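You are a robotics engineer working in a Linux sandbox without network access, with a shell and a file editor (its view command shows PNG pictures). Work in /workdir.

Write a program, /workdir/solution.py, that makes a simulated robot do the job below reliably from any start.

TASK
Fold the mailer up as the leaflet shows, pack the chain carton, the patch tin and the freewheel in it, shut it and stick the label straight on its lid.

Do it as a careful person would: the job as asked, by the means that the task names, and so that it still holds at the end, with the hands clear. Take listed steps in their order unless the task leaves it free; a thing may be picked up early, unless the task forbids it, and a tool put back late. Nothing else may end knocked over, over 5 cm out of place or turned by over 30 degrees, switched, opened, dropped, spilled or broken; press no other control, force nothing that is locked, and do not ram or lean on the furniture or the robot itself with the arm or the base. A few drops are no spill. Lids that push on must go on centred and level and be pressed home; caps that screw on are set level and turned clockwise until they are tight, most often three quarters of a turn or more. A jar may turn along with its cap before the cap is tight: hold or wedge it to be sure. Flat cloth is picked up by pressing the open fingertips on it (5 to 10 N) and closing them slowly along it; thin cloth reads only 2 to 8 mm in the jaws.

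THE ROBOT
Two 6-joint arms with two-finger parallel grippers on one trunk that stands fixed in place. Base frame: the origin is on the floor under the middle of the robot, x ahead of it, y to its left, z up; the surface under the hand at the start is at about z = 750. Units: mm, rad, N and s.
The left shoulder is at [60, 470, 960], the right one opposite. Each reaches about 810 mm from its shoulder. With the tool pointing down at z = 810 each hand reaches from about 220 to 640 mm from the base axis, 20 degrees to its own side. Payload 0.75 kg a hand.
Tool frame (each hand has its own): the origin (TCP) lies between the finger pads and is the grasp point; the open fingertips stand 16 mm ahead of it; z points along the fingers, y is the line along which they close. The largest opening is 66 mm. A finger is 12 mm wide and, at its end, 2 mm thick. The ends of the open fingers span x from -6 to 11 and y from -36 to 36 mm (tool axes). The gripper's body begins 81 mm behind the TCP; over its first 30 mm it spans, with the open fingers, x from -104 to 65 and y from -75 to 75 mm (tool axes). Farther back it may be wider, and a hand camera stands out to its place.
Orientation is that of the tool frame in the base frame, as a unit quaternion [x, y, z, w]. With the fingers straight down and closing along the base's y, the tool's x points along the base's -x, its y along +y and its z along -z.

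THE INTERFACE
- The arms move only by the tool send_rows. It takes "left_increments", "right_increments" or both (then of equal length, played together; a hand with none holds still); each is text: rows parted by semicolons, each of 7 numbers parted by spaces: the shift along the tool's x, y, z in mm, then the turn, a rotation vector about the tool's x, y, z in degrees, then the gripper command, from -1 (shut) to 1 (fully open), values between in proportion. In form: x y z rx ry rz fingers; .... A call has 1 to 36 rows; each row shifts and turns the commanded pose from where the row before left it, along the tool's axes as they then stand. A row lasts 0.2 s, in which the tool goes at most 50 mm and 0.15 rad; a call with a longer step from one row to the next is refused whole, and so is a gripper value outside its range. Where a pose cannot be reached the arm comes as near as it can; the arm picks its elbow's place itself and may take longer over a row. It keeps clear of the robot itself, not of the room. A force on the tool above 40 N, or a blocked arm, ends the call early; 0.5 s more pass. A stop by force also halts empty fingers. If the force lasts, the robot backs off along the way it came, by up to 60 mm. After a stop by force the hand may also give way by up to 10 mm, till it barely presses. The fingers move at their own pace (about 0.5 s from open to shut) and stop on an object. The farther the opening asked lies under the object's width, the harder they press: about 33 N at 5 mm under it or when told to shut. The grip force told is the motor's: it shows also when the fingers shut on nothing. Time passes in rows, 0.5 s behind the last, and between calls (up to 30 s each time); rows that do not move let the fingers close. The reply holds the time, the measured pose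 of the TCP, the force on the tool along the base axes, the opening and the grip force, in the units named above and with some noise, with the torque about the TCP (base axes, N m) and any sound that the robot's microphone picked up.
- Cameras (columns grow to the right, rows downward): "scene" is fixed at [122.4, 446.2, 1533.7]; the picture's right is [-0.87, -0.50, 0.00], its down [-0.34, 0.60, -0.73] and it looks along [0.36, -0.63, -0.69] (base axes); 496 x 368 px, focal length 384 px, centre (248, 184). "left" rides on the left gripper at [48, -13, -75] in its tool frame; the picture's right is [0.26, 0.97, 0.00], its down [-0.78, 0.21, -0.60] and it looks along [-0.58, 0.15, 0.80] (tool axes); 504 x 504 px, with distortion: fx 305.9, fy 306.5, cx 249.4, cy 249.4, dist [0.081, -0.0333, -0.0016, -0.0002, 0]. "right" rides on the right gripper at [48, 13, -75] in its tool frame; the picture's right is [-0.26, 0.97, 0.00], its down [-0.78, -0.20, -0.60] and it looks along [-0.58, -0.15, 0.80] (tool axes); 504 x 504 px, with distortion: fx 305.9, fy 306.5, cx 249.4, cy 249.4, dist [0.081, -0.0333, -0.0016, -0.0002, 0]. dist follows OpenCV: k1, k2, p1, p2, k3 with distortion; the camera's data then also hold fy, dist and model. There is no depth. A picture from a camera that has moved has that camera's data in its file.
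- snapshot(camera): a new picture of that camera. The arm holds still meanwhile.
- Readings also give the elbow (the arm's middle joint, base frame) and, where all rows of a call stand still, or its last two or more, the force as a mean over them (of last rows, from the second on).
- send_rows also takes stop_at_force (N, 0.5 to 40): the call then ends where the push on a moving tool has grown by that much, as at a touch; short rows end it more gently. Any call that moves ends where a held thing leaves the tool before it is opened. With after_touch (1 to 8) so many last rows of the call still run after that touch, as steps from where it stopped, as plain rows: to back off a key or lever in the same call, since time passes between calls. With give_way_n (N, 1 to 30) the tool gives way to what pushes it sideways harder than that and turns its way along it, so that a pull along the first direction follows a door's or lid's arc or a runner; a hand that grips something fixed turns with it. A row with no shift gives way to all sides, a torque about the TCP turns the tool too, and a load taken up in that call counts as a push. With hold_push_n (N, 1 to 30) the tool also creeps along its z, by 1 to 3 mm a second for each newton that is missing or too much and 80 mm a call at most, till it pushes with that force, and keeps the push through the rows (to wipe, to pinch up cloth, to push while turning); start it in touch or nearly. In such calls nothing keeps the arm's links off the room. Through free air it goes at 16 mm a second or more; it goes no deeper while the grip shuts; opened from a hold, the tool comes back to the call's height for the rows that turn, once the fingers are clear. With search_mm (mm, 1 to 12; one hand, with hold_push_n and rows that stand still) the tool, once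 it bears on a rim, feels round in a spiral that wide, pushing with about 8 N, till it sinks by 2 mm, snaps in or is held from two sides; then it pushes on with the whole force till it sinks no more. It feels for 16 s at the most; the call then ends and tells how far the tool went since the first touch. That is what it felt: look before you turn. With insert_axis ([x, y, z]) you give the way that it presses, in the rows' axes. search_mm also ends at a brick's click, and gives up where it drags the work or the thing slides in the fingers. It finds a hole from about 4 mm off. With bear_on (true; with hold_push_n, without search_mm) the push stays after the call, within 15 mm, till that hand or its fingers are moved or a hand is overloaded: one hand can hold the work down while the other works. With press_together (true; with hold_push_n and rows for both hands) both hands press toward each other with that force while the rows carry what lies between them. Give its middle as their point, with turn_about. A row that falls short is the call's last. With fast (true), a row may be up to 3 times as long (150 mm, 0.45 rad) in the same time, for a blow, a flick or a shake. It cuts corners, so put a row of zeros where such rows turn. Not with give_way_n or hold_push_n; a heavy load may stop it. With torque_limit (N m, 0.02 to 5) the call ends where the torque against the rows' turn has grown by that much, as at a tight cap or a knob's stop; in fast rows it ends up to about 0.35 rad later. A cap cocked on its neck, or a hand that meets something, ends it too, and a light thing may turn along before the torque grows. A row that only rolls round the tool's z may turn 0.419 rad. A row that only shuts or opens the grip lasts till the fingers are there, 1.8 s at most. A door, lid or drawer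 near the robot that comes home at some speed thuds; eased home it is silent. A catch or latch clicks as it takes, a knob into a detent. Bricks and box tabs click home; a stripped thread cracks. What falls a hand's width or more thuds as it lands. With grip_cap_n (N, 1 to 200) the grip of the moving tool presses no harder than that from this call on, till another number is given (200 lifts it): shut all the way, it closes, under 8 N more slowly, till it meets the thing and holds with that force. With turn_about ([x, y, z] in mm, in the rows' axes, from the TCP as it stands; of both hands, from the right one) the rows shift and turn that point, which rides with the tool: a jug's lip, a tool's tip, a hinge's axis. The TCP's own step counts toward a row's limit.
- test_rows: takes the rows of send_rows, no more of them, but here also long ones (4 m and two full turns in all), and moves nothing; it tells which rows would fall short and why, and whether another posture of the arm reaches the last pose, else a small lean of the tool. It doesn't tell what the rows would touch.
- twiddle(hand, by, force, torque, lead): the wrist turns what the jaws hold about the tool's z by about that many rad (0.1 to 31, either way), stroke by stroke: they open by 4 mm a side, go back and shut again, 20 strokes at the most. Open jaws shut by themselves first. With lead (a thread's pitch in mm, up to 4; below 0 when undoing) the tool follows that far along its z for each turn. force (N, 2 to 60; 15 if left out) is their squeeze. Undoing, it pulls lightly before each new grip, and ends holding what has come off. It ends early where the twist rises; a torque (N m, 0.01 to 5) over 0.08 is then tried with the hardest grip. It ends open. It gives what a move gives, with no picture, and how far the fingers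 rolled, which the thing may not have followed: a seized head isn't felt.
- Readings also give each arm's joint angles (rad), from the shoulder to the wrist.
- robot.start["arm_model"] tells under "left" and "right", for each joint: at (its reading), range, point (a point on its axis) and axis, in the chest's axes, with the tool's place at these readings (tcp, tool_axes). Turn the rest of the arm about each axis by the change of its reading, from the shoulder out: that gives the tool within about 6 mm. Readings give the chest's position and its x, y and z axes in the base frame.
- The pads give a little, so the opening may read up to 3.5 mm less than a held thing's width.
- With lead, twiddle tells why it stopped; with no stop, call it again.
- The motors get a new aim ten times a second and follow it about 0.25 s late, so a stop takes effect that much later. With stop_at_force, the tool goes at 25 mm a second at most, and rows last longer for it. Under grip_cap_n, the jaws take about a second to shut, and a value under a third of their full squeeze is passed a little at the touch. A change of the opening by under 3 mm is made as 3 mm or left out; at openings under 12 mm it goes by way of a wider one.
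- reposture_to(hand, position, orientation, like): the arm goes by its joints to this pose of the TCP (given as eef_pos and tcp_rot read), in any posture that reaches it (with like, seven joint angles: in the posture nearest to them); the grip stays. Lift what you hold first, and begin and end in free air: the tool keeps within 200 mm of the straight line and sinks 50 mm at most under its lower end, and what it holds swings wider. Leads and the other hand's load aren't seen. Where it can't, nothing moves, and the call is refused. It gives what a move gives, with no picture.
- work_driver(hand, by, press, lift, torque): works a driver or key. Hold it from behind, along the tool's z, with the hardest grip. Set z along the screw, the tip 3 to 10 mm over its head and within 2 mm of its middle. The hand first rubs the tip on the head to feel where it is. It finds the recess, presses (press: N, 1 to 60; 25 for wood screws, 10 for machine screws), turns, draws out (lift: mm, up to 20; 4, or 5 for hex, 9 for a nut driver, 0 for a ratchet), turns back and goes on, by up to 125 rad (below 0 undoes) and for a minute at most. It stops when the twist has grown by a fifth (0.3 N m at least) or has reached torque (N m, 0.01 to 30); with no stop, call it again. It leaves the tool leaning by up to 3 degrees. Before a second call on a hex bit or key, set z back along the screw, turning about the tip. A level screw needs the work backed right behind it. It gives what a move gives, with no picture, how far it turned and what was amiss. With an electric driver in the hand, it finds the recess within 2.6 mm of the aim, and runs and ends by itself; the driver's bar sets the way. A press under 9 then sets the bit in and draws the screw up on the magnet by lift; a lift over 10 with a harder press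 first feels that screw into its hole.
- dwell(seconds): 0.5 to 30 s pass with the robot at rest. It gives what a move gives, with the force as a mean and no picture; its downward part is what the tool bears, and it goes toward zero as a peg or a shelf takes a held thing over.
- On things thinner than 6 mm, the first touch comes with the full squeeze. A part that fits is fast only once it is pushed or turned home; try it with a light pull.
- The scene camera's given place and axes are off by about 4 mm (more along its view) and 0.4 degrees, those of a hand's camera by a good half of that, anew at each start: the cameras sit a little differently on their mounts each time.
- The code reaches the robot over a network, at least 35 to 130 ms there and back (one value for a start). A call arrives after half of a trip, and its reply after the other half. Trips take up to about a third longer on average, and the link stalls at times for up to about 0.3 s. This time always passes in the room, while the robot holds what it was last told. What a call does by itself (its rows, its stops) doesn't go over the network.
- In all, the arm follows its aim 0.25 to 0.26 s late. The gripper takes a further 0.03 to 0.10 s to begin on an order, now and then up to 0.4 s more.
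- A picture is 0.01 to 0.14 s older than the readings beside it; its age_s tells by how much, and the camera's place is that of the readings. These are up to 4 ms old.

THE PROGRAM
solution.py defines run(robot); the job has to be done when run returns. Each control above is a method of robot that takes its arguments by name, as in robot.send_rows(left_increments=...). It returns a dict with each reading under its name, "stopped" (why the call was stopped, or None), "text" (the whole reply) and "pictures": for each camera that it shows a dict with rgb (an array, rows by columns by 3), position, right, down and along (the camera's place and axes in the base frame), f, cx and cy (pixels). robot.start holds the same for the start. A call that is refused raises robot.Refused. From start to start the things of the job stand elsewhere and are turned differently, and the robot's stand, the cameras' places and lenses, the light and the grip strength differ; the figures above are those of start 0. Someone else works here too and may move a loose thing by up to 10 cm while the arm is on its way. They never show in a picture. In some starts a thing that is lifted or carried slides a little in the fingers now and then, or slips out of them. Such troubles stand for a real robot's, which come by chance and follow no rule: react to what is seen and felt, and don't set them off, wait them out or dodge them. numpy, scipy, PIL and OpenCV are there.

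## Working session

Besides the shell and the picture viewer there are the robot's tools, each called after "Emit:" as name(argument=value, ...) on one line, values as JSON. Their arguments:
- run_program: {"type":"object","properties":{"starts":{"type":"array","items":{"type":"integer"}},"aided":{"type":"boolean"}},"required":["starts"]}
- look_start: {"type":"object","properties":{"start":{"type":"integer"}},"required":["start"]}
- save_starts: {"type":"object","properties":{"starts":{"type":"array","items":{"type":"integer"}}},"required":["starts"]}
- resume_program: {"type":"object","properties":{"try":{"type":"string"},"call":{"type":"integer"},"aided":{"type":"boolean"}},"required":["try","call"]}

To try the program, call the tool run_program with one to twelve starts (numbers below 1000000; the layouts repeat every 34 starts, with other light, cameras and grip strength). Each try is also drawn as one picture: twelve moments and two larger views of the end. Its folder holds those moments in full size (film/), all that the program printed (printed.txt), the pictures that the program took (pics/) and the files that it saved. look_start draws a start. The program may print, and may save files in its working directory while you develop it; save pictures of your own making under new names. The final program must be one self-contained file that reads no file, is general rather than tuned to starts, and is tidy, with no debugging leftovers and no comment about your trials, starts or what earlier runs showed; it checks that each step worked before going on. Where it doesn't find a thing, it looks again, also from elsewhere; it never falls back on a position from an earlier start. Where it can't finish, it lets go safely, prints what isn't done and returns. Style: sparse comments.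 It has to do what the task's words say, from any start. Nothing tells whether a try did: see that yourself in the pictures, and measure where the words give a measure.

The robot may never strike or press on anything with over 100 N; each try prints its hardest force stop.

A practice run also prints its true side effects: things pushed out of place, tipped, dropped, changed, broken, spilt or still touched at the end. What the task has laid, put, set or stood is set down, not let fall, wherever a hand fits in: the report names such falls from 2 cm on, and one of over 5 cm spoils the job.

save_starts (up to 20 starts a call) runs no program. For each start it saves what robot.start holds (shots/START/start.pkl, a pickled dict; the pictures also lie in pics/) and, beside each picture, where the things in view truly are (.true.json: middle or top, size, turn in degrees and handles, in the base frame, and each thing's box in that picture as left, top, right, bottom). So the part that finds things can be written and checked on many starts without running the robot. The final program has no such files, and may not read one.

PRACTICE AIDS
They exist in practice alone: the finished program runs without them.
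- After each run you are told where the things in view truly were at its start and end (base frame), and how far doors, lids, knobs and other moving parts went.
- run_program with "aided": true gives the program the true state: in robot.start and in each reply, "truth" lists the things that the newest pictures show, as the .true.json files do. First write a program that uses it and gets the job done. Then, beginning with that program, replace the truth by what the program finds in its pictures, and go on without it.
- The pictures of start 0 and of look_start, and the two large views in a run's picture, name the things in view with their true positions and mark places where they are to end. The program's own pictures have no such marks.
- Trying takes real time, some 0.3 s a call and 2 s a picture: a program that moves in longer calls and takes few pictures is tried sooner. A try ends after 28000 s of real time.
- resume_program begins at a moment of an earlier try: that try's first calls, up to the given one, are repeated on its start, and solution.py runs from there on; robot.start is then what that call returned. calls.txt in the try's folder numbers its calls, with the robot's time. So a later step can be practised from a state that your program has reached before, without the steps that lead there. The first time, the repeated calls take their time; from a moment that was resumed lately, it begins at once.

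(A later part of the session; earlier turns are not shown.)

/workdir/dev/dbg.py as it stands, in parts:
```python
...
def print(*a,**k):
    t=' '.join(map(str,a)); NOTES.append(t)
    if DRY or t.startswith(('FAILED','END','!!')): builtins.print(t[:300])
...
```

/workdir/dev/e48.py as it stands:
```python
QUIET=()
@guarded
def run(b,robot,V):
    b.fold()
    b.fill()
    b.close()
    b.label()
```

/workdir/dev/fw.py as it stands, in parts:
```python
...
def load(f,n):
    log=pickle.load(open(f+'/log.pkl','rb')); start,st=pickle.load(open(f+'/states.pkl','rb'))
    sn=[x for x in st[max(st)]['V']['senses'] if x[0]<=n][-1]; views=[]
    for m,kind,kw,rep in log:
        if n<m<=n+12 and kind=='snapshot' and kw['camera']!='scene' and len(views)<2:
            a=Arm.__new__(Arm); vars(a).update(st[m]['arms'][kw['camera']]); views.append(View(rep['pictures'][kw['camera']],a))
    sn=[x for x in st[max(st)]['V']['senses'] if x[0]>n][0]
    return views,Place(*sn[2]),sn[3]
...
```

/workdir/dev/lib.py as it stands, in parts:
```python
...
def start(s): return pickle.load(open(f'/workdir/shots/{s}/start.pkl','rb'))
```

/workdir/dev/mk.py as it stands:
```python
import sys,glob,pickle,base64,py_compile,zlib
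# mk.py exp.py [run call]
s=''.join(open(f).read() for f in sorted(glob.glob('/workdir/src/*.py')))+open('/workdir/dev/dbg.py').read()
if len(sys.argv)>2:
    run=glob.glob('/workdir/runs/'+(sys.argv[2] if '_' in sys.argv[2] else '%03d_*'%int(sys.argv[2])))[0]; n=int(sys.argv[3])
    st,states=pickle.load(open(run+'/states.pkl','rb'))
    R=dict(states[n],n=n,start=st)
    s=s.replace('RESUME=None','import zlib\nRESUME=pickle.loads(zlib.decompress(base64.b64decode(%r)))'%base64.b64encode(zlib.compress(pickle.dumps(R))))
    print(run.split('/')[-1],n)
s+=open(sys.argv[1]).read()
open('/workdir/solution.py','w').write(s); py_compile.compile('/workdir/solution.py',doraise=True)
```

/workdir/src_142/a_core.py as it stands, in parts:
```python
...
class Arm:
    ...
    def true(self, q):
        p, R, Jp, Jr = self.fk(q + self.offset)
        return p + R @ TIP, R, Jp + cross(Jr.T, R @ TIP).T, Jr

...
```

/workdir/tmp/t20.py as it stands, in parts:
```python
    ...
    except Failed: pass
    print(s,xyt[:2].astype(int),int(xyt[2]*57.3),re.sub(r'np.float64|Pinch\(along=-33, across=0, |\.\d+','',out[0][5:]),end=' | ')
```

```bash
cd /workdir && python - <<'E'
import cv2,numpy as np
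d='runs/142_start319/pics/'
names=['489_right','491_right','497_left','501_left','503_left','517_right','519_right','524_left','528_left']
ims=[cv2.imread(d+n+'.png') for n in names]
ims=[(255*(i/255.)**.8).astype(np.uint8) for i in ims]
for i,n in zip(ims,names): cv2.putText(i,n,(5,20),0,.7,(0,255,255),2)
cv2.imwrite('tmp/m.png',np.vstack([np.hstack(ims[i:i+3]) for i in (0,3,6)]))
E
```

```text
(no output)
```

View /workdir/tmp/m.png

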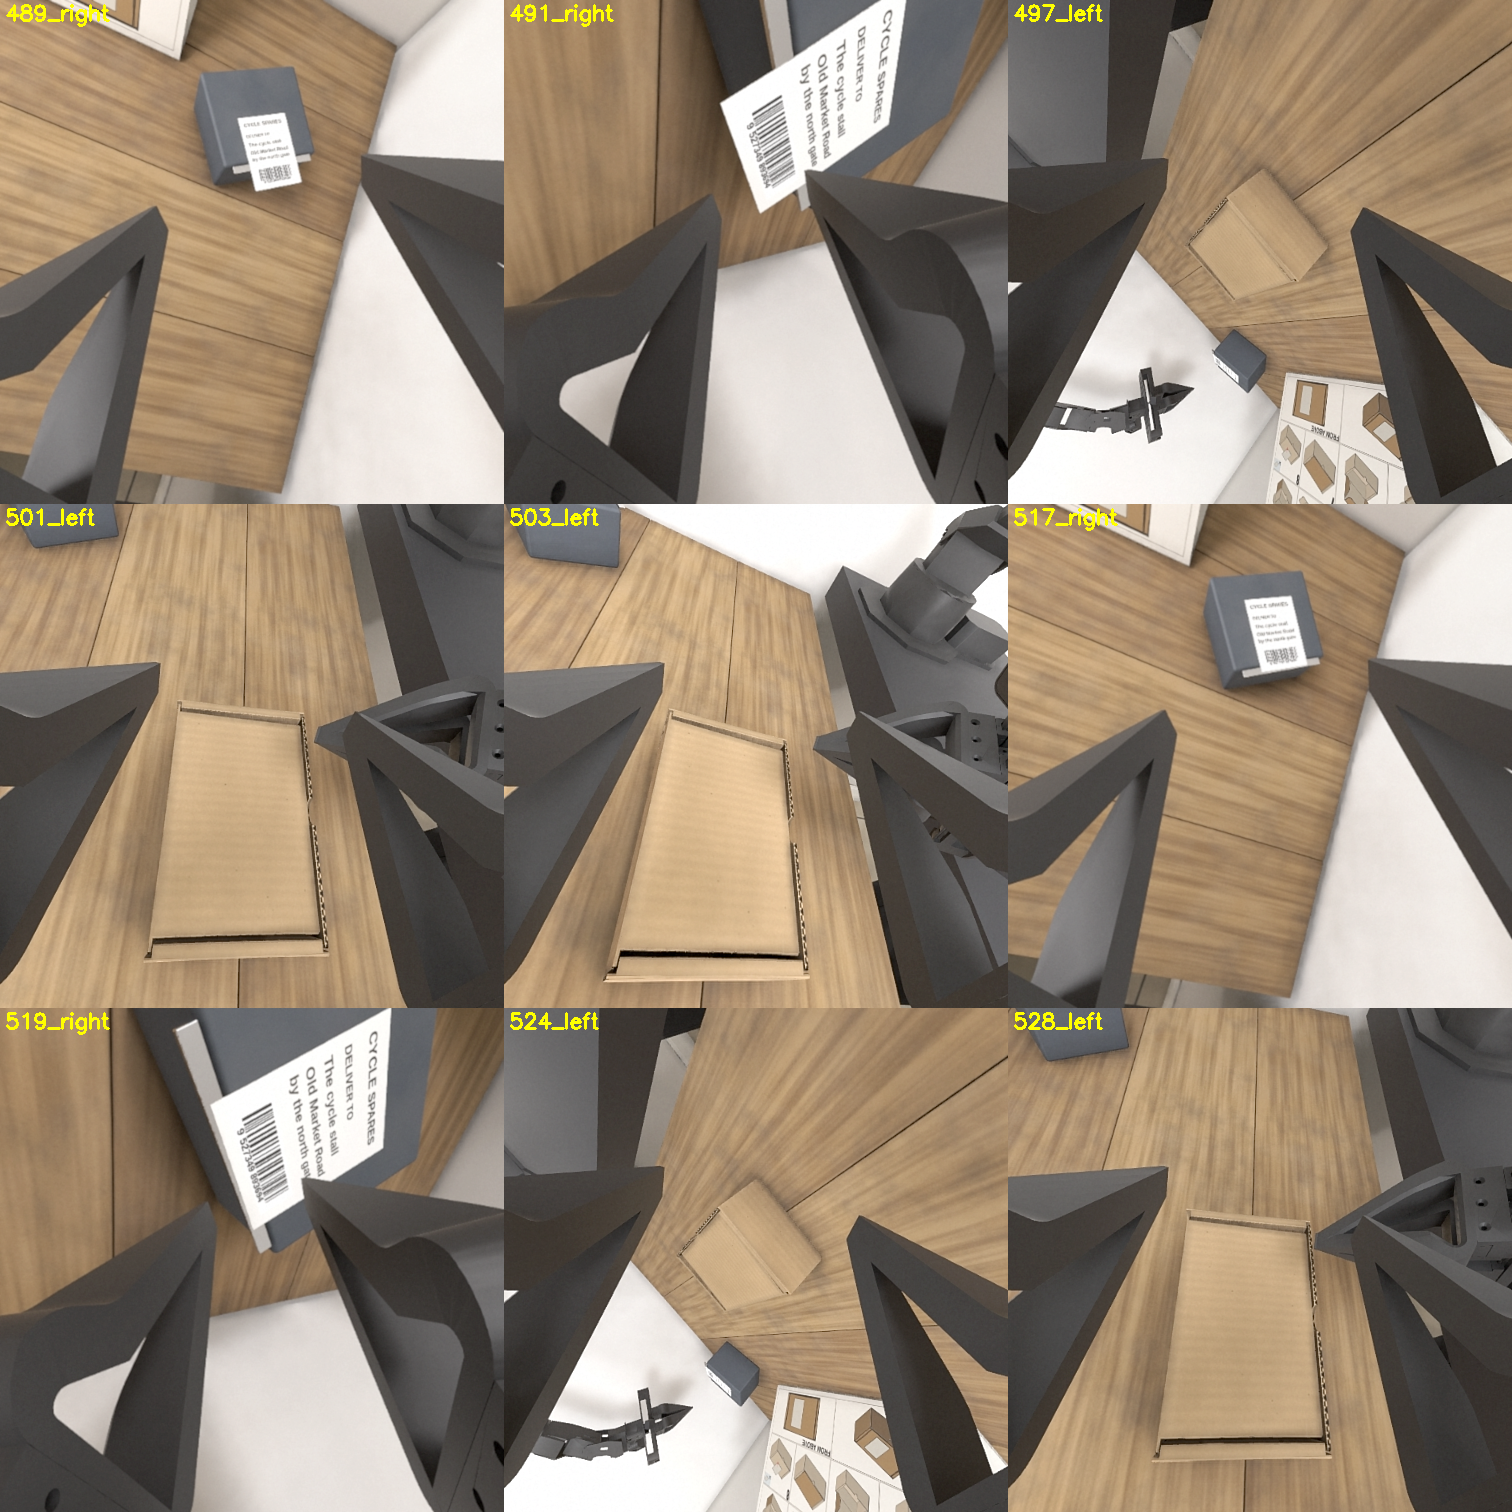

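```bash
cd /workdir && cp solution.py tmp/solution_142.py && cat > solution.py <<'E'
def run(robot):
    print(robot.start.get('text'))
    print(robot.start.get('stopped'))
    for c in ('right', 'scene'):
        robot.snapshot(camera=c)
E
```

```text
(no output)
```

Emit:
resume_program(try="142_start319", call=439)

```text
start 319: the program ran to its end; ended at 1223 s after 2 calls; force stops 0; side effects: none; picture: runs/143_start319/film.png
truly, at the start (base frame, mm): mailer middle [328.0, -123.0, 751.0], turned -129.0 degrees; chain carton middle [601.0, 176.0, 759.0], turned 9.0 degrees; mailer inside top [331.0, -125.0, 753.0], turned -129.0 degrees; patch tin middle [479.0, 222.0, 758.0], turned -48.0 degrees; freewheel middle [565.0, 57.0, 758.0], turned 53.0 degrees; label middle [590.0, -471.0, 825.0], turned -57.0 degrees; mailer right back ear middle [323.0, -266.0, 751.0], turned to 0.0 degrees (shut 90.0, open 0.0); mailer back wall middle [396.0, -178.0, 751.0], turned to -0.0 degrees (shut 90.0, open 0.0); mailer right outer wall middle [249.0, -220.0, 751.0], turned to -0.0 degrees (shut 90.0, open 0.0); mailer right lid wing middle [397.0, -315.0, 751.0], turned to 0.0 degrees (shut 90.0, open 0.0); mailer left front ear middle [333.0, 21.0, 751.0], turned to -0.0 degrees (shut 90.0, open 0.0); mailer right wall top middle [227.0, -247.0, 751.0], turned to 0.0 degrees (shut 90.0, open 0.0); mailer lid middle [463.0, -233.0, 751.0], turned to -0.0 degrees (shut 90.0, open 0.0); mailer right inner wall middle [206.0, -273.0, 751.0], turned to 0.0 degrees (shut 90.0, open 0.0); mailer front wall middle [260.0, -67.0, 751.0], turned to 0.0 degrees (shut 90.0, open 0.0); mailer left outer wall middle [407.0, -26.0, 751.0],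 turned to -0.0 degrees (shut 90.0, open 0.0)
truly, at the end (base frame, mm): mailer middle [380.0, -27.0, 751.0], turned -89.0 degrees; chain carton middle [378.0, -26.0, 779.0], turned -91.0 degrees; mailer inside top [384.0, -27.0, 753.0], turned -89.0 degrees; patch tin middle [383.0, 7.0, 761.0], turned -180.0 degrees; freewheel middle [379.0, -66.0, 761.0], turned -12.0 degrees; label middle [614.0, -459.0, 825.0], turned -58.0 degrees; label feeder middle [625.0, -449.0, 787.0], turned -57.0 degrees; mailer left wall top middle [379.0, 64.0, 815.0], turned to 85.9 degrees (shut 90.0, open 0.0); mailer left outer wall middle [379.0, 67.0, 783.0], turned to 89.6 degrees (shut 90.0, open 0.0); mailer left front ear middle [347.0, 63.0, 782.0], turned to 89.5 degrees (shut 90.0, open 0.0); mailer left inner wall middle [379.0, 60.0, 784.0], turned to 93.5 degrees (shut 90.0, open 0.0); mailer lid middle [381.0, -27.0, 812.0], turned to 91.5 degrees (shut 90.0, open 0.0); mailer front wall middle [323.0, -27.0, 783.0], turned to 89.3 degrees (shut 90.0, open 0.0); mailer back wall middle [436.0, -26.0, 783.0], turned to 90.9 degrees (shut 90.0, open 0.0); mailer leaflet middle [775.0, -116.0, 883.0], turned -87.0 degrees
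truly, parts that move: mailer right back ear turns from 90 (shut) to 0 (open) degrees: 0 at the start, -0.1 to 172 on the way, 89.5 at the end; mailer back wall turns from 90 (shut) to 0 (open) degrees: -0 at the start, -0 to 91.2 on the way, 90.9 at the end; mailer right outer wall turns from 90 (shut) to 0 (open) degrees: -0 at the start, -0 to 91 on the way, 89.6 at the end; mailer right lid wing turns from 90 (shut) to 0 (open) degrees: 0 at the start, -4.8 to 104.4 on the way, 89 at the end; mailer left front ear turns from 90 (shut) to 0 (open) degrees: -0 at the start, -50.4 to 153.2 on the way, 89.5 at the end; mailer right wall top turns from 90 (shut) to 0 (open) degrees: 0 at the start, -0.8 to 98.8 on the way, 84.6 at the end; mailer lid turns from 90 (shut) to 0 (open) degrees: -0 at the start, -57.9 to 91.5 on the way, 91.5 at the end; mailer right inner wall turns from 90 (shut) to 0 (open) degrees: 0 at the start, -0.1 to 109.9 on the way, 94.8 at the end
clock: 1222.5
left_eef_pos: [353.4, 261.3, 933.0]
left_tcp_rot: [0.518, 0.784, -0.341, -0.003]
left_force: [-0.4, 0.0, -0.6]
left_mean force: [-0.41, -0.23, -0.29]
left_wrist_torque: [-0.03, -0.1, 0.05]
left_gripper_width: 65.8
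left_grasp_force: 0.2
left_joint angles: [0.274, 0.213, 0.0, 1.897, 0.674, 1.346, -1.157]
left_elbow: [177.0, 436.9, 1241.0]
right_eef_pos: [559.5, -490.1, 839.6]
right_tcp_rot: [0.512, 0.81, 0.133, 0.253]
right_force: [-4.2, 0.4, -0.5]
right_mean force: [-8.41, -1.25, 6.44]
right_wrist_torque: [-0.01, -0.28, 0.0]
right_gripper_width: 0.0
right_grasp_force: 19.4
right_joint angles: [-0.03, 0.403, 0.0, 1.925, -0.117, 0.234, 1.203]
right_elbow: [232.0, -475.0, 1213.0]
right joints allow a turn about the tool's z of: [1.92, -4.189]
chest position: [-0.1, -0.1, 960.0]
chest axes: [[1.0, 0.0, 0.0], [0.0, 1.0, 0.0], [0.0, 0.0, 1.0]]
stopped in row 4 (right hand): the held thing left the tool; the commanded pose is now the measured one
stopped in row 4 (right hand): the held thing left the tool; the commanded pose is now the measured one
```

```bash
cd /workdir && cp tmp/solution_142.py solution.py && for f in runs/1[0-4]*/notes.txt; do g=$(grep -a 'grip (' $f | tail -1 | sed 's/.*grip//' | cut -c1-110); [ -n "$g" ] && s=${f#*start} && s=${s%/*} && echo "$(echo $f | cut -d/ -f2) L$((s%34)) $g | $(grep -a -c 'not in the fingers' $f) $(grep -a 'held ' $f | tail -1 | sed 's/.*held//' | cut -c1-20)"; done | sed 's/np.float64//g; s/Pinch(along=-33, across=0, //' | awk '{print}' | tail -90
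```

```text
103_start16 L16  ((28.346420408282096), slant=-10), 50) r [378.3  66.5 318.4] e[-0.9  1.3 | 0  1.43 6 r [ 22.  -33
103_start17 L17  ((0.0), slant=10), 35) r [ 167.8 -150.3  368.7] e[-2.   1.8 -2. ] F[ 6 - | 0  1.65 5 r [ 21.  -33
103_start3 L3  ((0.0), slant=10), 35) r [374.8  55.4 321.2] e[-0.5 -0.7 -2.3] F[-2  7   | 0  1.69 5 r [ 22.4 -29
103_start9 L9  ((0.0), slant=10), 35) r [ 164.7 -143.8  366.7] e[-1.2  1.  -1.1] F[ 6 - | 0  1.70 5 r [ 20.7 -30
105_start100 L32  ((3.3333333333333335), slant=20), 35) r [379.9  79.4 317.8] e[ 1.3 -1.1  | 0  1.81 5 r [ 23.4 -32
105_start101 L33  ((3.3333333333333335), slant=0), 35) r [390.5  85.2 315.8] e[ 0.9 -0.7 - | 0  1.61 4 r [ 21.1 -32
105_start103 L1  ((3.3333333333333335), slant=20), 35) r [ 171.5 -121.3  367.8] e[-0.9 -0 | 0  1.60 4 r [ 23.8 -33
105_start104 L2  ((0.0), slant=10), 35) r [382.3  68.3 312.9] e[-0.7 -0.3 -3.4] F[-2  8   | 0  1.51 5 r [ 21.6 -30
105_start105 L3  ((0.0), slant=10), 35) r [380.2  54.9 321.6] e[ 0.5  0.3 -2.2] F[-1  7   | 0  1.68 5 r [ 25.  -34
105_start106 L4  ((3.0594915608966042), slant=10), 35) r [380.7  71.4 320.3] e[-0.7  0.2  | 0  1.74 4 r [ 22.5 -31
105_start107 L5  ((6.666666666666667), slant=-10), 35) r [385.5  85.4 314.3] e[ 1.  -1.2  | 0  1.73 4 r [ 20.5 -32
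105_start109 L7  ((0.0), slant=10), 35) r [374.4  74.7 323.3] e[ 0.1 -0.4 -0.3] F[-2  7   | 0  1.75 5 r [ 25.1 -31
105_start111 L9  ((0.0), slant=10), 35) r [375.1  74.8 314.8] e[-2.5  1.  -3.5] F[-3  8   | 0  1.63 5 r [ 24.2 -33
107_start112 L10  ((60.62695510471636), slant=-10), 60) r [377.5  64.4 310.5] e[-2.   1.3  | 0  1.66 4 r [ 21.6 -31
107_start113 L11  ((54.62247996969102), slant=-10), 55) r [374.5  64.2 316. ] e[-1.7  0.9  | 0  1.72 5 r [ 21.1 -32
107_start114 L12  ((77.98496876885864), slant=-20), 60) r [377.1  48.5 316. ] e[-2.4  0.5  | 0  1.49 6 r [ 22.4 -33
107_start117 L15  ((3.3333333333333335), slant=0), 35) r [384.6 101.5 308.6] e[ 0.2 -1.  - | 0  1.67 4 r [ 22.1 -32
107_start118 L16  ((28.86483208256222), slant=-10), 50) r [393.7  87.2 317.2] e[ 0.9  0.3  | 0  1.68 6 r [ 21.5 -33
107_start120 L18  ((inf), slant=-50), 35) r [382.1  92.9 319. ] e[ 0.6 -1.6 -2.6] F[-2  7  | 0 
110_start122 L20  ((0.0), slant=10), 35) r [376.5  63.3 318.5] e[-0.9  0.4 -2.3] F[-2  7   | 0  1.72 5 r [ 23.8 -31
110_start123 L21  ((3.3333333333333335), slant=0), 35) r [383.4  62.1 312.3] e[-2.2  1.4 - | 0  1.59 5 r [ 22.9 -30
110_start124 L22  ((37.46266061297855), slant=-30), 40) r [378.8  68.2 319.2] e[ 0.  -0.9  | 0  1.64 3 r [ 22.4 -28
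110_start125 L23  ((13.93967315772446), slant=0), 35) r [398.   97.7 317.5] e[ 1.5  0.2 -1 | 0  1.75 5 r [ 21.9 -32
110_start126 L24  ((28.333333333333336), slant=-30), 35) r [392.5  88.8 305.7] e[-0.6  0.2 | 0  1.73 4 r [ 21.9 -29
110_start127 L25  ((3.3333333333333335), slant=20), 35) r [384.2  56.4 309.1] e[-1.5 -0.3  | 0  1.60 6 r [ 22.3 -34
110_start128 L26  ((0.0), slant=10), 35) r [379.8  58.5 312.5] e[-1.6  2.3 -2.7] F[-1  8   | 0  1.65 5 r [ 21.9 -32
110_start129 L27  ((11.376332107275651), slant=-10), 35) r [378.2  68.4 311.6] e[-1.8 -0.4 | 0  1.71 5 r [ 21.7 -33
110_start131 L29  ((27.599061211035895), slant=-30), 35) r [384.1  49.1 311.1] e[-1.   0.7 | 0  1.72 4 r [ 22.7 -32
110_start154 L18  ((38.8314610919687), slant=-30), 40) r [388.9  79.2 318.7] e[ 1.1 -1.1 - | 0  1.85 4 r [ 22.6 -33
111_start155 L19  ((3.3333333333333335), slant=0), 35) r [392.6  51.9 317.1] e[ 0.6 -0.1 - | 0  1.67 5 r [ 23.3 -30
111_start156 L20  ((0.0), slant=10), 35) r [393.2  44.3 317.9] e[-0.2  0.6 -3.2] F[-2  7   | 0  1.76 5 r [ 24.1 -33
111_start157 L21  ((3.3333333333333335), slant=0), 35) r [394.3  40.4 312.6] e[-1.4 -0.6 - | 0  1.58 4 r [ 21.  -34
111_start158 L22  ((42.8442560089531), slant=-30), 40) r [391.9  41.7 319.9] e[-0.5 -0.  - | 0  1.61 4 r [ 21.3 -31
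111_start159 L23  ((14.25388037217101), slant=0), 35) r [391.1  45.  316.2] e[-0.1  1.5 -2 | 0  1.61 4 r [ 22.3 -31
111_start161 L25  ((3.3333333333333335), slant=20), 35) r [396.8  36.3 309.5] e[-1.8 -0.8  | 0  1.46 6 r [ 22.  -34
111_start162 L26  ((0.0), slant=10), 35) r [392.8  40.9 312.2] e[-2.2  0.3 -3.1] F[-3  9   | 0  1.88 4 r [ 22.6 -32
111_start164 L28  ((66.73859856615819), slant=-40), 35) r [393.6  40.2 316.8] e[-0.  -0.6  | 0  1.88 4 r [ 19.5 -32
111_start166 L30  ((3.3333333333333335), slant=20), 35) r [ 188.8 -153.2  363.9] e[ 0.3  2 | 0  1.54 6 r [ 21.  -31
111_start167 L31  ((6.8587732910558366), slant=0), 35) r [ 171.7 -165.7  366.8] e[-2.4  2. | 0  1.83 4 r [ 22.  -34
111_start176 L6  ((19.01261928419269), slant=-10), 35) r [386.   42.1 316.5] e[-2.  -0.9  | 0  1.78 4 r [ 21.8 -33
113_start160 L24  ((52.41954809307595), slant=-30), 40) r [402.4  58.4 306. ] e[-0.4 -0.6  | 0  1.63 4 r [ 20.9 -30
114_start171 L1  ((3.5982977088137367), slant=20), 35) r [391.3  63.5 314.2] e[-0.3  0.3  | 0  1.59 5 r [ 21.8 -32
114_start172 L2  ((0.0), slant=10), 35) r [396.2  65.7 313.2] e[-1.1  0.6 -3.2] F[-1  7   | 0  1.66 4 r [ 21.9 -31
114_start173 L3  ((0.0), slant=10), 35) r [389.2  58.3 322.9] e[ 0.9 -1.9 -1.2] F[-2  7   | 0  1.59 5 r [ 22.9 -33
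114_start174 L4  ((1.2094934330915297), slant=10), 35) r [389.5  70.8 318.1] e[ 0.2 -0.1  | 0  1.73 5 r [ 22.3 -33
114_start175 L5  ((7.981521238315172), slant=-10), 35) r [397.3  60.8 313.7] e[ 0.1 -0.1  | 0  1.73 5 r [ 25.4 -31
114_start177 L7  ((3.3333333333333335), slant=0), 35) r [385.8  67.6 321.7] e[ 0.8 -1.  - | 0  1.61 4 r [ 21.6 -37
114_start178 L8  ((43.44110942527148), slant=-20), 45) r [399.6  56.2 308.8] e[-0.8  0.5  | 0  1.62 4 r [ 21.  -31
114_start180 L10  ((80.01908727467877), slant=-10), 60) r [397.4  62.1 312.3] e[ 1.  -0.2  | 0  1.84 5 r [ 21.9 -31
114_start194 L24  ((46.08081818439425), slant=-30), 40) r [401.8  63.6 304.8] e[ 0.5  2.9  | 0  1.70 4 r [ 21.1 -26
121_start204 L0  ((3.3333333333333335), slant=20), 35) r [392.2  55.9 311.5] e[-1.3  0.1  | 0  1.72 5 r [ 24.6 -34
121_start213 L9  ((0.0), slant=10), 35) r [ 187.3 -144.1  365.7] e[ 1.  -0.8 -2.2] F[ 5 - | 0  1.81 5 r [ 21.5 -33
121_start215 L11  ((80.66553199672205), slant=-10), 60) r [391.2  68.2 315.9] e[ 0.2  0.1  | 0  1.66 6 r [ 20.5 -31
121_start216 L12  ((163.34783422021047), slant=-30), 55) r [394.5  56.8 316.2] e[-0.8 -0.5 | 0  1.90 4 r [ 21.6 -32
121_start217 L13  ((64.32993870171326), slant=-20), 60) r [388.2  63.3 315. ] e[-0.7  0.5  | 0  1.71 4 r [ 21.6 -32
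121_start218 L14  ((18.708903543104427), slant=-20), 35) r [394.   63.  306.1] e[-1.9 -0.1 | 0  1.89 5 r [ 21.  -33
121_start219 L15  ((3.3333333333333335), slant=0), 35) r [402.1  61.2 307.6] e[-2.1  1.4 - | 0  1.79 4 r [ 22.6 -28
121_start221 L17  ((0.0), slant=10), 35) r [ 190.3 -150.4  369.2] e[-0.7  1.3 -1.4] F[ 6 - | 0  1.79 5 r [ 22.3 -33
121_start232 L28  ((79.38105987308212), slant=-40), 40) r [399.3 -32.9 314.3] e[ 0.4  1.   | 0  1.69 4 r [ 22.  -29
121_start236 L32  ((10.13747446751417), slant=20), 40) r [390.1  68.7 318.4] e[-1.4 -0.3 - | 0  1.83 5 r [ 23.  -32
121_start237 L33  ((3.3333333333333335), slant=0), 35) r [394.7  62.4 313.8] e[-0.1  0.7 - | 0  1.66 4 r [ 22.2 -30
122_start232 L28  ((80.6760201666333), slant=-40), 40) r [399.7 -32.4 315.7] e[ 0.6  1.1 - | 0  1.86 4 r [ 18.8 -31
123_start254 L16  ((30.813839876411436), slant=-10), 46) r [392.2  57.6 316.9] e[-1.5 -0.1 | 0  1.61 6 r [ 20.6 -33
123_start256 L18  ((43.798632573799), slant=-30), 40) r [395.2  18.3 321.1] e[ 0.6 -1.8 -0 | 0  1.73 4 r [ 19.5 -31
123_start257 L19  ((9.666666666666668), slant=-10), 34) r [389.8  58.2 316.6] e[-1.9 -0.4  | 0 
123_start258 L20  ((7.186164601194443), slant=0), 34) r [387.5  62.  318.6] e[-0.9  0.  -2 | 0  1.64 4 r [ 23.5 -30
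123_start259 L21  ((6.333333333333334), slant=0), 34) r [400.8  65.2 312.7] e[-1.4 -0.7 -2 | 0  1.59 5 r [ 22.3 -31
123_start260 L22  ((52.572552891575995), slant=-40), 37) r [396.7 -33.8 317.3] e[-2.  -0.9 | 0  1.53 4 r [ 20.1 -29
123_start262 L24  ((44.073562106308806), slant=-30), 40) r [405.5  17.9 307.8] e[-1.9  1.3 | 0  1.89 4 r [ 18.2 -30
123_start263 L25  ((6.333333333333334), slant=20), 34) r [401.3  58.4 309.7] e[-1.1 -0.3 - | 0  1.74 5 r [ 24.  -33
132_start256 L18  ((43.80676904029027), slant=-30), 40) r [395.2  18.  319.6] e[-0.   0.2  | 0  1.72 4 r [ 20.6 -30
132_start257 L19  ((9.666666666666668), slant=-10), 34) r [390.2  57.7 315.5] e[-0.8 -0.4  | 0  1.71 5 r [ 24.7 -33
132_start262 L24  ((50.00365404811412), slant=-30), 40) r [410.   15.3 304.3] e[-0.2 -2.7  | 0  1.88 4 r [ 20.9 -30
132_start264 L26  ((3.0), slant=10), 34) r [397.2  53.7 312.5] e[-0.2 -1.3 -2.8] F[-3  8   | 0  1.58 5 r [ 21.9 -33
132_start265 L27  ((10.333333333333334), slant=0), 40) r [394.7  56.5 313.2] e[-1.7 -2.  - | 0  1.80 5 r [ 20.5 -36
132_start266 L28  ((108.57221089933212), slant=-30), 43) r [400.4 -25.5 314.7] e[-0.3 -0.2 | 0  1.77 4 r [ 19.6 -35
132_start267 L29  ((34.58373932332601), slant=-30), 34) r [400.9   6.3 311. ] e[-1.9 -1.   | 0  1.79 4 r [ 24.6 -30
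132_start268 L30  ((9.447066425701731), slant=20), 37) r [ 195.3 -142.8  364.7] e[-1.2  0. | 0  1.83 5 r [ 22.4 -33
132_start270 L32  ((11.949440767190673), slant=20), 40) r [389.6  55.4 317.7] e[-1.2 -1.3  | 0  1.80 5 r [ 23.  -35
132_start271 L33  ((6.333333333333334), slant=0), 34) r [393.6  58.8 314.1] e[-0.6 -0.9 -2 | 0  1.68 5 r [ 22.7 -30
132_start278 L6  ((23.57710327318752), slant=-20), 34) r [392.6  62.  319.2] e[-0.7  2.2  | 0  1.78 4 r [ 23.5 -30
137_start310 L4  ((3.0), slant=10), 34) r [388.6  60.1 318.6] e[ 1.7 -1.1 -3.4] F[-2  7   | 0  1.60 5 r [ 23.9 -31
137_start311 L5  ((10.534379438035213), slant=-10), 34) r [396.8  59.2 312.6] e[-0.8 -1.5 | 0  1.74 5 r [ 21.7 -33
137_start312 L6  ((22.230040771390197), slant=-20), 34) r [385.6  66.  316.1] e[-1.6  0.4 | 0  1.62 4 r [ 22.5 -29
```

```bash
cd /workdir && cat dev/dbg.py; python - <<'E'
import json,glob,numpy as np
seen={}
for f in sorted(glob.glob('shots/*/pics/*.true.json')+glob.glob('shots/*/*.true.json')):
    s=int(f.split('/')[1]); d=json.load(open(f))
    things=d if isinstance(d,list) else d.get('things',d)
    for t in (things if isinstance(things,list) else [dict(name=k,**v) for k,v in things.items()]):
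        if 'label' in t['name']: seen.setdefault(s%34,{})[t['name']]=t
for k in sorted(seen): print(k,{n:(t.get('middle'),t.get('turn',t.get('turned')),) for n,t in seen[k].items()})
print(seen[min(seen)])
E
```

```text
import pickle, base64, copy, re
CHECK=False
np.set_printoptions(suppress=True, precision=1, linewidth=220)
RESUME=None
import builtins
NOTES=[]
def print(*a,**k):
    t=' '.join(map(str,a)); NOTES.append(t)
    if DRY or t.startswith(('FAILED','END','!!')): builtins.print(t[:300])
DRY=False; QUIET=(); PEEK=()
def pk(v): return ('N',tuple(v)) if isinstance(v,Pinch) else ('P',v.xyt) if isinstance(v,Place) else {k:pk(x) for k,x in v.items()} if isinstance(v,dict) else v
def unpk(v): return Pinch(*v[1]) if isinstance(v,tuple) and len(v)==2 and isinstance(v[0],str) and v[0]=='N' else Place(*v[1]) if isinstance(v,tuple) and len(v)==2 and isinstance(v[0],str) and v[0]=='P' else {k:unpk(x) for k,x in v.items()} if isinstance(v,dict) else v
class Log:
    def __init__(s, robot):
        s.r=robot; s.start=robot.start; s.Refused=robot.Refused; s.T={}; s.n=0; s.states={}; s.b=None; s.V={}; s.log=[]
        if RESUME:
            s.n=RESUME['n']; s.start=RESUME['start']; s.T=RESUME['T']
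            for p in s.start['pictures'].values(): p.setdefault('rgb',np.full((504,504,3),40,np.uint8))
        s.see(robot.start); s.log.append((s.n,'start',{},robot.start))
    def see(s,r):
        for t in r.get('truth',[]): s.T[t['name']]=t
        s.fresh={t['name'] for t in r.get('truth',[])}
    def __getattr__(s, n):
        def f(**k):
            if n=='send_rows' and CHECK:
                t=s.r.test_rows(**{a:v for a,v in k.items() if a.endswith('increments')})['text']; s.n+=1
                if 'every row' not in t: print('!!',s.n+1,re.sub(r'(row \d+), [\d, ]*',r'\1.. ',t)[:170])
            r=getattr(s.r,n)(**k); s.n+=1; s.log.append((s.n,n,k,r if n=='snapshot' else {a:v for a,v in r.items() if a!='pictures'})); s.see(r); s.keep(); return r
        return f
    def keep(s):
        if s.b: s.states[s.n]=copy.deepcopy(dict(arms={h:vars(a) for h,a in s.b.arms.items()},V=s.V,T=s.T,mem={k:pk(v) for k,v in vars(s.b).items() if k not in ('robot','reply','arms')}))
    def save(s):
        st=dict(s.start); st['pictures']={c:{k:v for k,v in p.items() if k!='rgb'} for c,p in st['pictures'].items()}
        open('notes.txt','w').write('\n'.join(NOTES)+'\n')
        pickle.dump(s.log,open('log.pkl','wb')); pickle.dump((st,s.states),open('states.pkl','wb'))
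    def place(s):
        m=s.T['mailer']; return Place(m['centre'][0],m['centre'][1],np.radians(m['yaw']))
    def angles(s):
        ab=lambda n:''.join(w[0] for w in n.split()[1:]).upper()
        m=s.T['mailer']
        return '[%d %d %d y%d t%d] '%(*m['centre'],m['yaw'],m['tilt'])+' '.join('%s%d'%(ab(n),round(t['now'])) for n,t in sorted(s.T.items()) if 'now' in t and abs(t['now'])>1.5 and n in s.fresh)
def side(b,s='right'):
    T=b.robot.T; a=[T['mailer %s %s'%(s,x)]['now'] for x in ('outer wall','wall top','inner wall')]; c=np.cumsum(a)
    print('   tab u%.1f z%.1f'%(93.3+cosd(c)@[63,6.8,64.3],1.3+sind(c)@[63,6.8,64.3]))
def say(b,place,tag='',hands=HANDS):
    o='%d %s'%(b.robot.n,tag)
    for h in hands:
        a=b.arms[h]; o+=' %s %s e%s F%s w%.0f'%(h[0],place.local(a.pose[0]),(a.pose[0]-a.aim[0])@place.R,np.round(np.array(b.reply[h+'_force'])@place.R).astype(int),a.width)
    print(o,b.robot.angles() if 'mailer' in b.robot.T else '',' '.join(l[:70] for l in b.reply['text'].split('\n') if not l.startswith(('left','right','chest','clock'))))
def guarded(f):
    def run(robot):
        raw=robot.start; robot=Log(robot); b=robot.b=Dev(robot)
        if RESUME:
            for h,a in b.arms.items(): vars(a).update({k:v for k,v in RESUME['arms'][h].items() if k!='eye'})
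            robot.V=RESUME['V']; vars(b).update(unpk(RESUME.get('mem',{})))
            if 'left_eef_pos' in raw: b.update(raw)
        try: f(b,robot,robot.V)
        except Failed as e:
            import traceback; print('FAILED',robot.n,e,[f.name for f in traceback.extract_tb(e.__traceback__)][2:5])
        finally: print('END',robot.n,b.reply['clock'],robot.angles() if 'mailer' in robot.T else ''); robot.save()
    return run
NAMES={n:('mailer '+{'front':'front wall','back':'back wall','lid':'lid','flap':'tuck flap'}.get(n,n.replace('outer','outer wall').replace('inner','inner wall').replace('top','wall top').replace('wing','lid wing'))) for n in PANELS if n!='base'}
AB={n:''.join(w[0] for w in n.split()).upper() if ' ' in n else {'front':'F','back':'B','lid':'LID','flap':'FLAP'}.get(n) for n in PANELS}
AB.update({h+' '+e+' ear':h[0].upper()+e[0].upper() for h in HANDS for e in ('front','back')})
class Dev(Job):
    last='left'
    def note(s,tag,hands=None):
        s.robot.keep()
        if tag.startswith('!!'): print('!!',s.robot.n,tag[3:230]); return
        if not DRY and (tag not in QUIET) and s.box:
            if tag in PEEK: s.look(s.last)
            say(s,s.box,tag,[h for h in HANDS if h==s.last] if hands is None else hands)
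            if tag in ('squeezed','low','push') and 'mailer' in s.robot.T: side(s,s.last)
    def do(s,side,*a,**k):
        s.last=HAND[side]; Folder.do(s,side,*a,**k)
    def roll_side(s,x):
        if DRY: s.folds.update({HAND[x]+' '+n:0 for n in ('outer','top','inner')})
        Job.roll_side(s,x)
        if DRY: s.clicks=2
    def gauge(s,*a):
        Job.gauge(s,*a)
        if 'mailer' in s.robot.T:
            s.robot.V['d']=s.box.xyt-s.robot.place().xyt; print('cal',s.robot.V['d']*[1,1,57.3])
    def survey(s):
        v=Job.survey(s); print(s.robot.n,'survey',{n[:5]:(*p.xyt[:2].astype(int).tolist(),int(p.xyt[2]*57.3)) for n,p in s.items.items()}); return v
    def sense(s,*sides,**k):
        if DRY:
            s.stand_by(*sides,height=k.get('height',150)); s.swing(**{HAND[x]:[SECOND_VIEW,STAND_BY] for x in sides}); return []
        prior=s.box.xyt,dict(s.folds); s.score=0; s.views=0
        try: return Job.sense(s,*sides,**k)
        finally:
            s.robot.V.setdefault('senses',[]).append((s.robot.n,s.views,*prior))
            o=''
            if 'mailer' in s.robot.T:
                s.look('scene'); e=(s.box.xyt-here(s).xyt)*[1,1,57.3]
                o='err %s '%e+' '.join('%s%+d'%(AB[n],s.folds[n]-s.robot.T[t]['now']) for n,t in NAMES.items() if t in s.robot.fresh and abs(s.folds[n]-s.robot.T[t]['now'])>5)
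            s.note('== t%d v%d s%.2f %s |'%(s.reply['clock'],s.views,s.score,o),[])
def here(b):
    t=b.robot.place().xyt; return Place(*(t+b.robot.V.get('d',0)))
def item(b,n):
    t=b.robot.T[n]; return Place(*t['centre'][:2],np.radians(t['yaw']))
def inbox(b):
    for n in ITEMS:
        t=b.robot.T[n]; print('  ',n,b.box.local(vec(*t['centre'])),t['yaw']+90,t['tilt'],n in b.robot.fresh)
TRAY={'front':90,'back':90,**{h+' '+n:a for h in HANDS for n,a in (('outer',90),('top',86),('inner',94),('front ear',90),('back ear',90))}}
0 {'label': (None, None)}
1 {'label': (None, None)}
2 {'label': (None, None)}
3 {'label': (None, None)}
4 {'label': (None, None)}
5 {'label': (None, None), 'label feeder': (None, None)}
6 {'label': (None, None)}
7 {'label': (None, None)}
8 {'label': (None, None)}
9 {'label': (None, None)}
10 {'label': (None, None)}
11 {'label': (None, None)}
12 {'label': (None, None)}
13 {'label': (None, None)}
14 {'label': (None, None)}
15 {'label': (None, None)}
16 {'label': (None, None)}
17 {'label': (None, None)}
18 {'label': (None, None)}
20 {'label': (None, None)}
21 {'label': (None, None)}
22 {'label': (None, None)}
23 {'label': (None, None)}
24 {'label': (None, None)}
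25 {'label': (None, None)}
26 {'label': (None, None)}
27 {'label': (None, None)}
28 {'label': (None, None)}
29 {'label': (None, None)}
30 {'label': (None, None)}
31 {'label': (None, None)}
32 {'label': (None, None), 'label feeder': (None, None)}
33 {'label': (None, None)}
{'label': {'name': 'label', 'centre': [598.0, -476.0, 825.0], 'size': [60.0, 85.0, 0.0], 'yaw': -91.0, 'tilt': 0, 'foot_top_z': [824.0, 826.0], 'box': [244, 114, 273, 131]}}
```

```bash
cd /workdir && python dev/mk.py dev/e48.py
```

```text
(no output)
```

Emit:
run_program(starts=[319,330,331,332,333,334,335,336,337,338,339,340], aided=true)

```text
start 319: the program ran to its end; ended at 1362 s after 508 calls; force stops 0; side effects: none; picture: runs/144_start319/film.png
truly, at the start (base frame, mm): mailer middle [328.0, -123.0, 751.0], turned -129.0 degrees; chain carton middle [601.0, 176.0, 759.0], turned 9.0 degrees; mailer inside top [331.0, -125.0, 753.0], turned -129.0 degrees; patch tin middle [479.0, 222.0, 758.0], turned -48.0 degrees; freewheel middle [565.0, 57.0, 758.0], turned 53.0 degrees; label middle [590.0, -471.0, 825.0], turned -57.0 degrees; mailer right back ear middle [323.0, -266.0, 751.0], turned to 0.0 degrees (shut 90.0, open 0.0); mailer back wall middle [396.0, -178.0, 751.0], turned to -0.0 degrees (shut 90.0, open 0.0); mailer right outer wall middle [249.0, -220.0, 751.0], turned to -0.0 degrees (shut 90.0, open 0.0); mailer right lid wing middle [397.0, -315.0, 751.0], turned to 0.0 degrees (shut 90.0, open 0.0); mailer left front ear middle [333.0, 21.0, 751.0], turned to -0.0 degrees (shut 90.0, open 0.0); mailer right wall top middle [227.0, -247.0, 751.0], turned to 0.0 degrees (shut 90.0, open 0.0); mailer lid middle [463.0, -233.0,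 751.0], turned to -0.0 degrees (shut 90.0, open 0.0); mailer right inner wall middle [206.0, -273.0, 751.0], turned to 0.0 degrees (shut 90.0, open 0.0); mailer front wall middle [260.0, -67.0, 751.0], turned to 0.0 degrees (shut 90.0, open 0.0); mailer left outer wall middle [407.0, -26.0, 751.0], turned to -0.0 degrees (shut 90.0, open 0.0)
truly, at the end (base frame, mm): mailer middle [379.0, -27.0, 751.0], turned -91.0 degrees; label middle [381.0, -48.0, 814.0], turned -91.0 degrees; mailer right wall top middle [378.0, -117.0, 815.0], turned to 85.8 degrees (shut 90.0, open 0.0); mailer right outer wall middle [378.0, -120.0, 783.0], turned to 89.6 degrees (shut 90.0, open 0.0); mailer right lid wing middle [379.0, -109.0, 789.0], turned to 89.0 degrees (shut 90.0, open 0.0); mailer right inner wall middle [378.0, -113.0, 784.0], turned to 93.6 degrees (shut 90.0, open 0.0); mailer left wall top middle [381.0, 63.0, 815.0], turned to 82.0 degrees (shut 90.0, open 0.0); mailer left outer wall middle [381.0, 67.0, 783.0], turned to 89.6 degrees (shut 90.0, open 0.0); mailer left inner wall middle [381.0, 60.0, 784.0], turned to 97.3 degrees (shut 90.0, open 0.0); mailer lid middle [380.0, -27.0, 812.0], turned to 91.5 degrees (shut 90.0, open 0.0); mailer front wall middle [323.0, -26.0, 783.0], turned to 89.4 degrees (shut 90.0, open 0.0); mailer tuck flap middle [326.0, -26.0, 782.0], turned to 88.1 degrees (shut 90.0, open 0.0); mailer back wall middle [435.0, -28.0, 783.0], turned to 90.9 degrees (shut 90.0, open 0.0); label feeder middle [625.0, -449.0, 787.0], turned -57.0 degrees; mailer leaflet middle [775.0, -116.0, 883.0], turned -87.0 degrees
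truly, parts that move: mailer right back ear turns from 90 (shut) to 0 (open) degrees: 0 at the start, -0.1 to 171.7 on the way, 89.5 at the end; mailer back wall turns from 90 (shut) to 0 (open) degrees: -0 at the start, -0 to 91.2 on the way, 90.9 at the end; mailer right outer wall turns from 90 (shut) to 0 (open) degrees: -0 at the start, -0 to 91 on the way, 89.6 at the end; mailer right lid wing turns from 90 (shut) to 0 (open) degrees: 0 at the start, -4.8 to 102.8 on the way, 89 at the end; mailer left front ear turns from 90 (shut) to 0 (open) degrees: -0 at the start, -53.4 to 153.1 on the way, 89.5 at the end; mailer right wall top turns from 90 (shut) to 0 (open) degrees: 0 at the start, 0 to 99.1 on the way, 85.8 at the end; mailer lid turns from 90 (shut) to 0 (open) degrees: -0 at the start, -30.8 to 91.5 on the way, 91.5 at the end; mailer right inner wall turns from 90 (shut) to 0 (open) degrees: 0 at the start, -0.1 to 110.1 on the way, 93.6 at the end
END 508 1361.9 [379 -27 751 y-91 t0] BW91 FW89 LIW97 LOW90 LWT82 L92 RIW94 RLW89 ROW90 RWT86 TF88

start 330: the program ran to its end; ended at 1376 s after 523 calls; force stops 0; side effects: none; picture: runs/144_start330/film.png
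truly, at the start (base frame, mm): mailer middle [338.0, -70.0, 751.0], turned -101.0 degrees; chain carton middle [484.0, 123.0, 759.0], turned 102.0 degrees; mailer inside top [341.0, -71.0, 753.0], turned -101.0 degrees; patch tin middle [611.0, 98.0, 758.0], turned -39.0 degrees; freewheel middle [274.0, 225.0, 758.0], turned 48.0 degrees; label middle [397.0, -486.0, 825.0], turned -76.0 degrees; mailer right back ear middle [400.0, -200.0, 751.0], turned to 0.0 degrees (shut 90.0, open 0.0); mailer right outer wall middle [313.0, -193.0, 751.0], turned to -0.0 degrees (shut 90.0, open 0.0); mailer right wall top middle [306.0, -227.0, 751.0], turned to 0.0 degrees (shut 90.0, open 0.0); mailer right inner wall middle [300.0, -260.0, 751.0], turned to 0.0 degrees (shut 90.0, open 0.0); mailer right lid wing middle [489.0, -207.0, 751.0], turned to 0.0 degrees (shut 90.0, open 0.0); mailer back wall middle [424.0, -87.0, 751.0], turned to -0.0 degrees (shut 90.0, open 0.0); mailer left front ear middle [275.0, 60.0, 751.0], turned to -0.0 degrees (shut 90.0, open 0.0); mailer right front ear middle [230.0, -166.0, 751.0], turned to -0.0 degrees (shut 90.0, open 0.0); mailer left outer wall middle [362.0, 53.0, 751.0], turned to -0.0 degrees (shut 90.0, open 0.0); mailer left wall top middle [369.0, 87.0, 751.0], turned to 0.0 degrees (shut 90.0, open 0.0)
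truly, at the end (base frame, mm): label middle [396.0, -42.0, 814.0], turned -83.0 degrees; mailer right wall top middle [401.0, -111.0, 815.0], turned to 84.0 degrees (shut 90.0, open 0.0); mailer right outer wall middle [401.0, -114.0, 783.0], turned to 89.6 degrees (shut 90.0, open 0.0); mailer right lid wing middle [401.0, -103.0, 789.0], turned to 89.0 degrees (shut 90.0, open 0.0); mailer right inner wall middle [400.0, -107.0, 784.0], turned to 95.3 degrees (shut 90.0, open 0.0); mailer left wall top middle [376.0, 68.0, 815.0], turned to 87.1 degrees (shut 90.0, open 0.0); mailer left outer wall middle [376.0, 71.0, 783.0], turned to 89.6 degrees (shut 90.0, open 0.0); mailer left inner wall middle [377.0, 64.0, 784.0], turned to 92.3 degrees (shut 90.0, open 0.0); mailer left lid wing middle [379.0, 57.0, 789.0], turned to 97.3 degrees (shut 90.0, open 0.0); mailer lid middle [389.0, -21.0, 812.0], turned to 91.5 degrees (shut 90.0, open 0.0); label feeder middle [437.0, -476.0, 787.0], turned -75.0 degrees; mailer front wall middle [332.0, -29.0, 783.0], turned to 89.4 degrees (shut 90.0, open 0.0); mailer tuck flap middle [335.0, -29.0, 782.0], turned to 88.1 degrees (shut 90.0, open 0.0); mailer back wall middle [444.0, -14.0, 783.0], turned to 90.9 degrees (shut 90.0, open 0.0)
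truly, parts that move: mailer right back ear turns from 90 (shut) to 0 (open) degrees: 0 at the start, -0.1 to 172 on the way, 89.5 at the end; mailer right outer wall turns from 90 (shut) to 0 (open) degrees: -0 at the start, -0 to 91 on the way, 89.6 at the end; mailer right wall top turns from 90 (shut) to 0 (open) degrees: 0 at the start, -0.8 to 98.8 on the way, 84 at the end; mailer right inner wall turns from 90 (shut) to 0 (open) degrees: 0 at the start, -0.1 to 109.9 on the way, 95.3 at the end; mailer right lid wing turns from 90 (shut) to 0 (open) degrees: 0 at the start, -5 to 101.3 on the way, 89 at the end; mailer back wall turns from 90 (shut) to 0 (open) degrees: -0 at the start, -0.1 to 91.2 on the way, 90.9 at the end; mailer left front ear turns from 90 (shut) to 0 (open) degrees: -0 at the start, -56.7 to 152.2 on the way, 89.5 at the end; mailer right front ear turns from 90 (shut) to 0 (open) degrees: -0 at the start, -55.6 to 152.6 on the way, 89.5 at the end
!! 373 pack ('chain carton',): the chain carton is no longer where it was
END 523 1375.9 [388 -22 751 y-82 t0] BW91 FW89 LIW92 LLW97 LOW90 LWT87 L92 RIW95 RLW89 ROW90 RWT84 TF88

start 331: the program ran to its end; ended at 1369 s after 518 calls; force stops 0; side effects: none; picture: runs/144_start331/film.png
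truly, at the start (base frame, mm): mailer middle [354.0, -143.0, 751.0], turned -83.0 degrees; chain carton middle [615.0, 101.0, 759.0], turned -46.0 degrees; mailer inside top [358.0, -143.0, 753.0], turned -83.0 degrees; patch tin middle [384.0, 142.0, 758.0], turned -111.0 degrees; freewheel middle [258.0, 150.0, 758.0], turned -17.0 degrees; label middle [488.0, -413.0, 825.0], turned -84.0 degrees; mailer left inner wall middle [331.0, 50.0, 751.0], turned to 0.0 degrees (shut 90.0, open 0.0); mailer left wall top middle [335.0, 16.0, 751.0], turned to 0.0 degrees (shut 90.0, open 0.0); mailer left outer wall middle [339.0, -19.0, 751.0], turned to -0.0 degrees (shut 90.0, open 0.0); mailer left back ear middle [426.0, -19.0, 751.0], turned to 0.0 degrees (shut 90.0, open 0.0); mailer left front ear middle [254.0, -39.0, 751.0], turned to -0.0 degrees (shut 90.0, open 0.0); mailer right outer wall middle [368.0, -267.0, 751.0], turned to -0.0 degrees (shut 90.0, open 0.0); mailer right wall top middle [372.0, -302.0, 751.0], turned to 0.0 degrees (shut 90.0, open 0.0); mailer right back ear middle [453.0, -247.0, 751.0], turned to 0.0 degrees (shut 90.0, open 0.0); mailer right front ear middle [281.0, -267.0, 751.0], turned to -0.0 degrees (shut 90.0, open 0.0); mailer back wall middle [441.0, -133.0, 751.0], turned to -0.0 degrees (shut 90.0, open 0.0)
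truly, at the end (base frame, mm): label middle [390.0, -39.0, 814.0], turned -89.0 degrees; mailer right wall top middle [386.0, -114.0, 815.0], turned to 83.7 degrees (shut 90.0, open 0.0); mailer right outer wall middle [386.0, -117.0, 783.0], turned to 89.6 degrees (shut 90.0, open 0.0); mailer right inner wall middle [386.0, -110.0, 784.0], turned to 95.6 degrees (shut 90.0, open 0.0); mailer right lid wing middle [387.0, -106.0, 789.0], turned to 89.0 degrees (shut 90.0, open 0.0); mailer left wall top middle [387.0, 67.0, 815.0], turned to 86.7 degrees (shut 90.0, open 0.0); mailer left outer wall middle [387.0, 70.0, 783.0], turned to 89.6 degrees (shut 90.0, open 0.0); mailer left inner wall middle [387.0, 63.0, 784.0], turned to 92.7 degrees (shut 90.0, open 0.0); mailer left lid wing middle [388.0, 56.0, 789.0], turned to 95.5 degrees (shut 90.0, open 0.0); mailer lid middle [387.0, -23.0, 812.0], turned to 91.5 degrees (shut 90.0, open 0.0); label feeder middle [530.0, -409.0, 787.0], turned -84.0 degrees; mailer front wall middle [330.0, -23.0, 783.0], turned to 89.4 degrees (shut 90.0, open 0.0); mailer tuck flap middle [333.0, -23.0, 782.0], turned to 88.1 degrees (shut 90.0, open 0.0); mailer back wall middle [443.0, -24.0, 783.0], turned to 90.9 degrees (shut 90.0, open 0.0); mailer leaflet middle [781.0, -186.0, 883.0], turned -88.0 degrees
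truly, parts that move: mailer left inner wall turns from 90 (shut) to 0 (open) degrees: 0 at the start, 0 to 110.6 on the way, 92.7 at the end; mailer left wall top turns from 90 (shut) to 0 (open) degrees: 0 at the start, -0.1 to 98.3 on the way, 86.7 at the end; mailer left outer wall turns from 90 (shut) to 0 (open) degrees: -0 at the start, -0 to 90.5 on the way, 89.6 at the end; mailer left back ear turns from 90 (shut) to 0 (open) degrees: 0 at the start, 0 to 172 on the way, 89.5 at the end; mailer left front ear turns from 90 (shut) to 0 (open) degrees: -0 at the start, -49.2 to 151.2 on the way, 89.5 at the end; mailer right outer wall turns from 90 (shut) to 0 (open) degrees: -0 at the start, -0 to 91 on the way, 89.6 at the end; mailer right wall top turns from 90 (shut) to 0 (open) degrees: 0 at the start, -49.3 to 99.2 on the way, 83.7 at the end; mailer right back ear turns from 90 (shut) to 0 (open) degrees: 0 at the start, -0.1 to 172 on the way, 89.8 at the end
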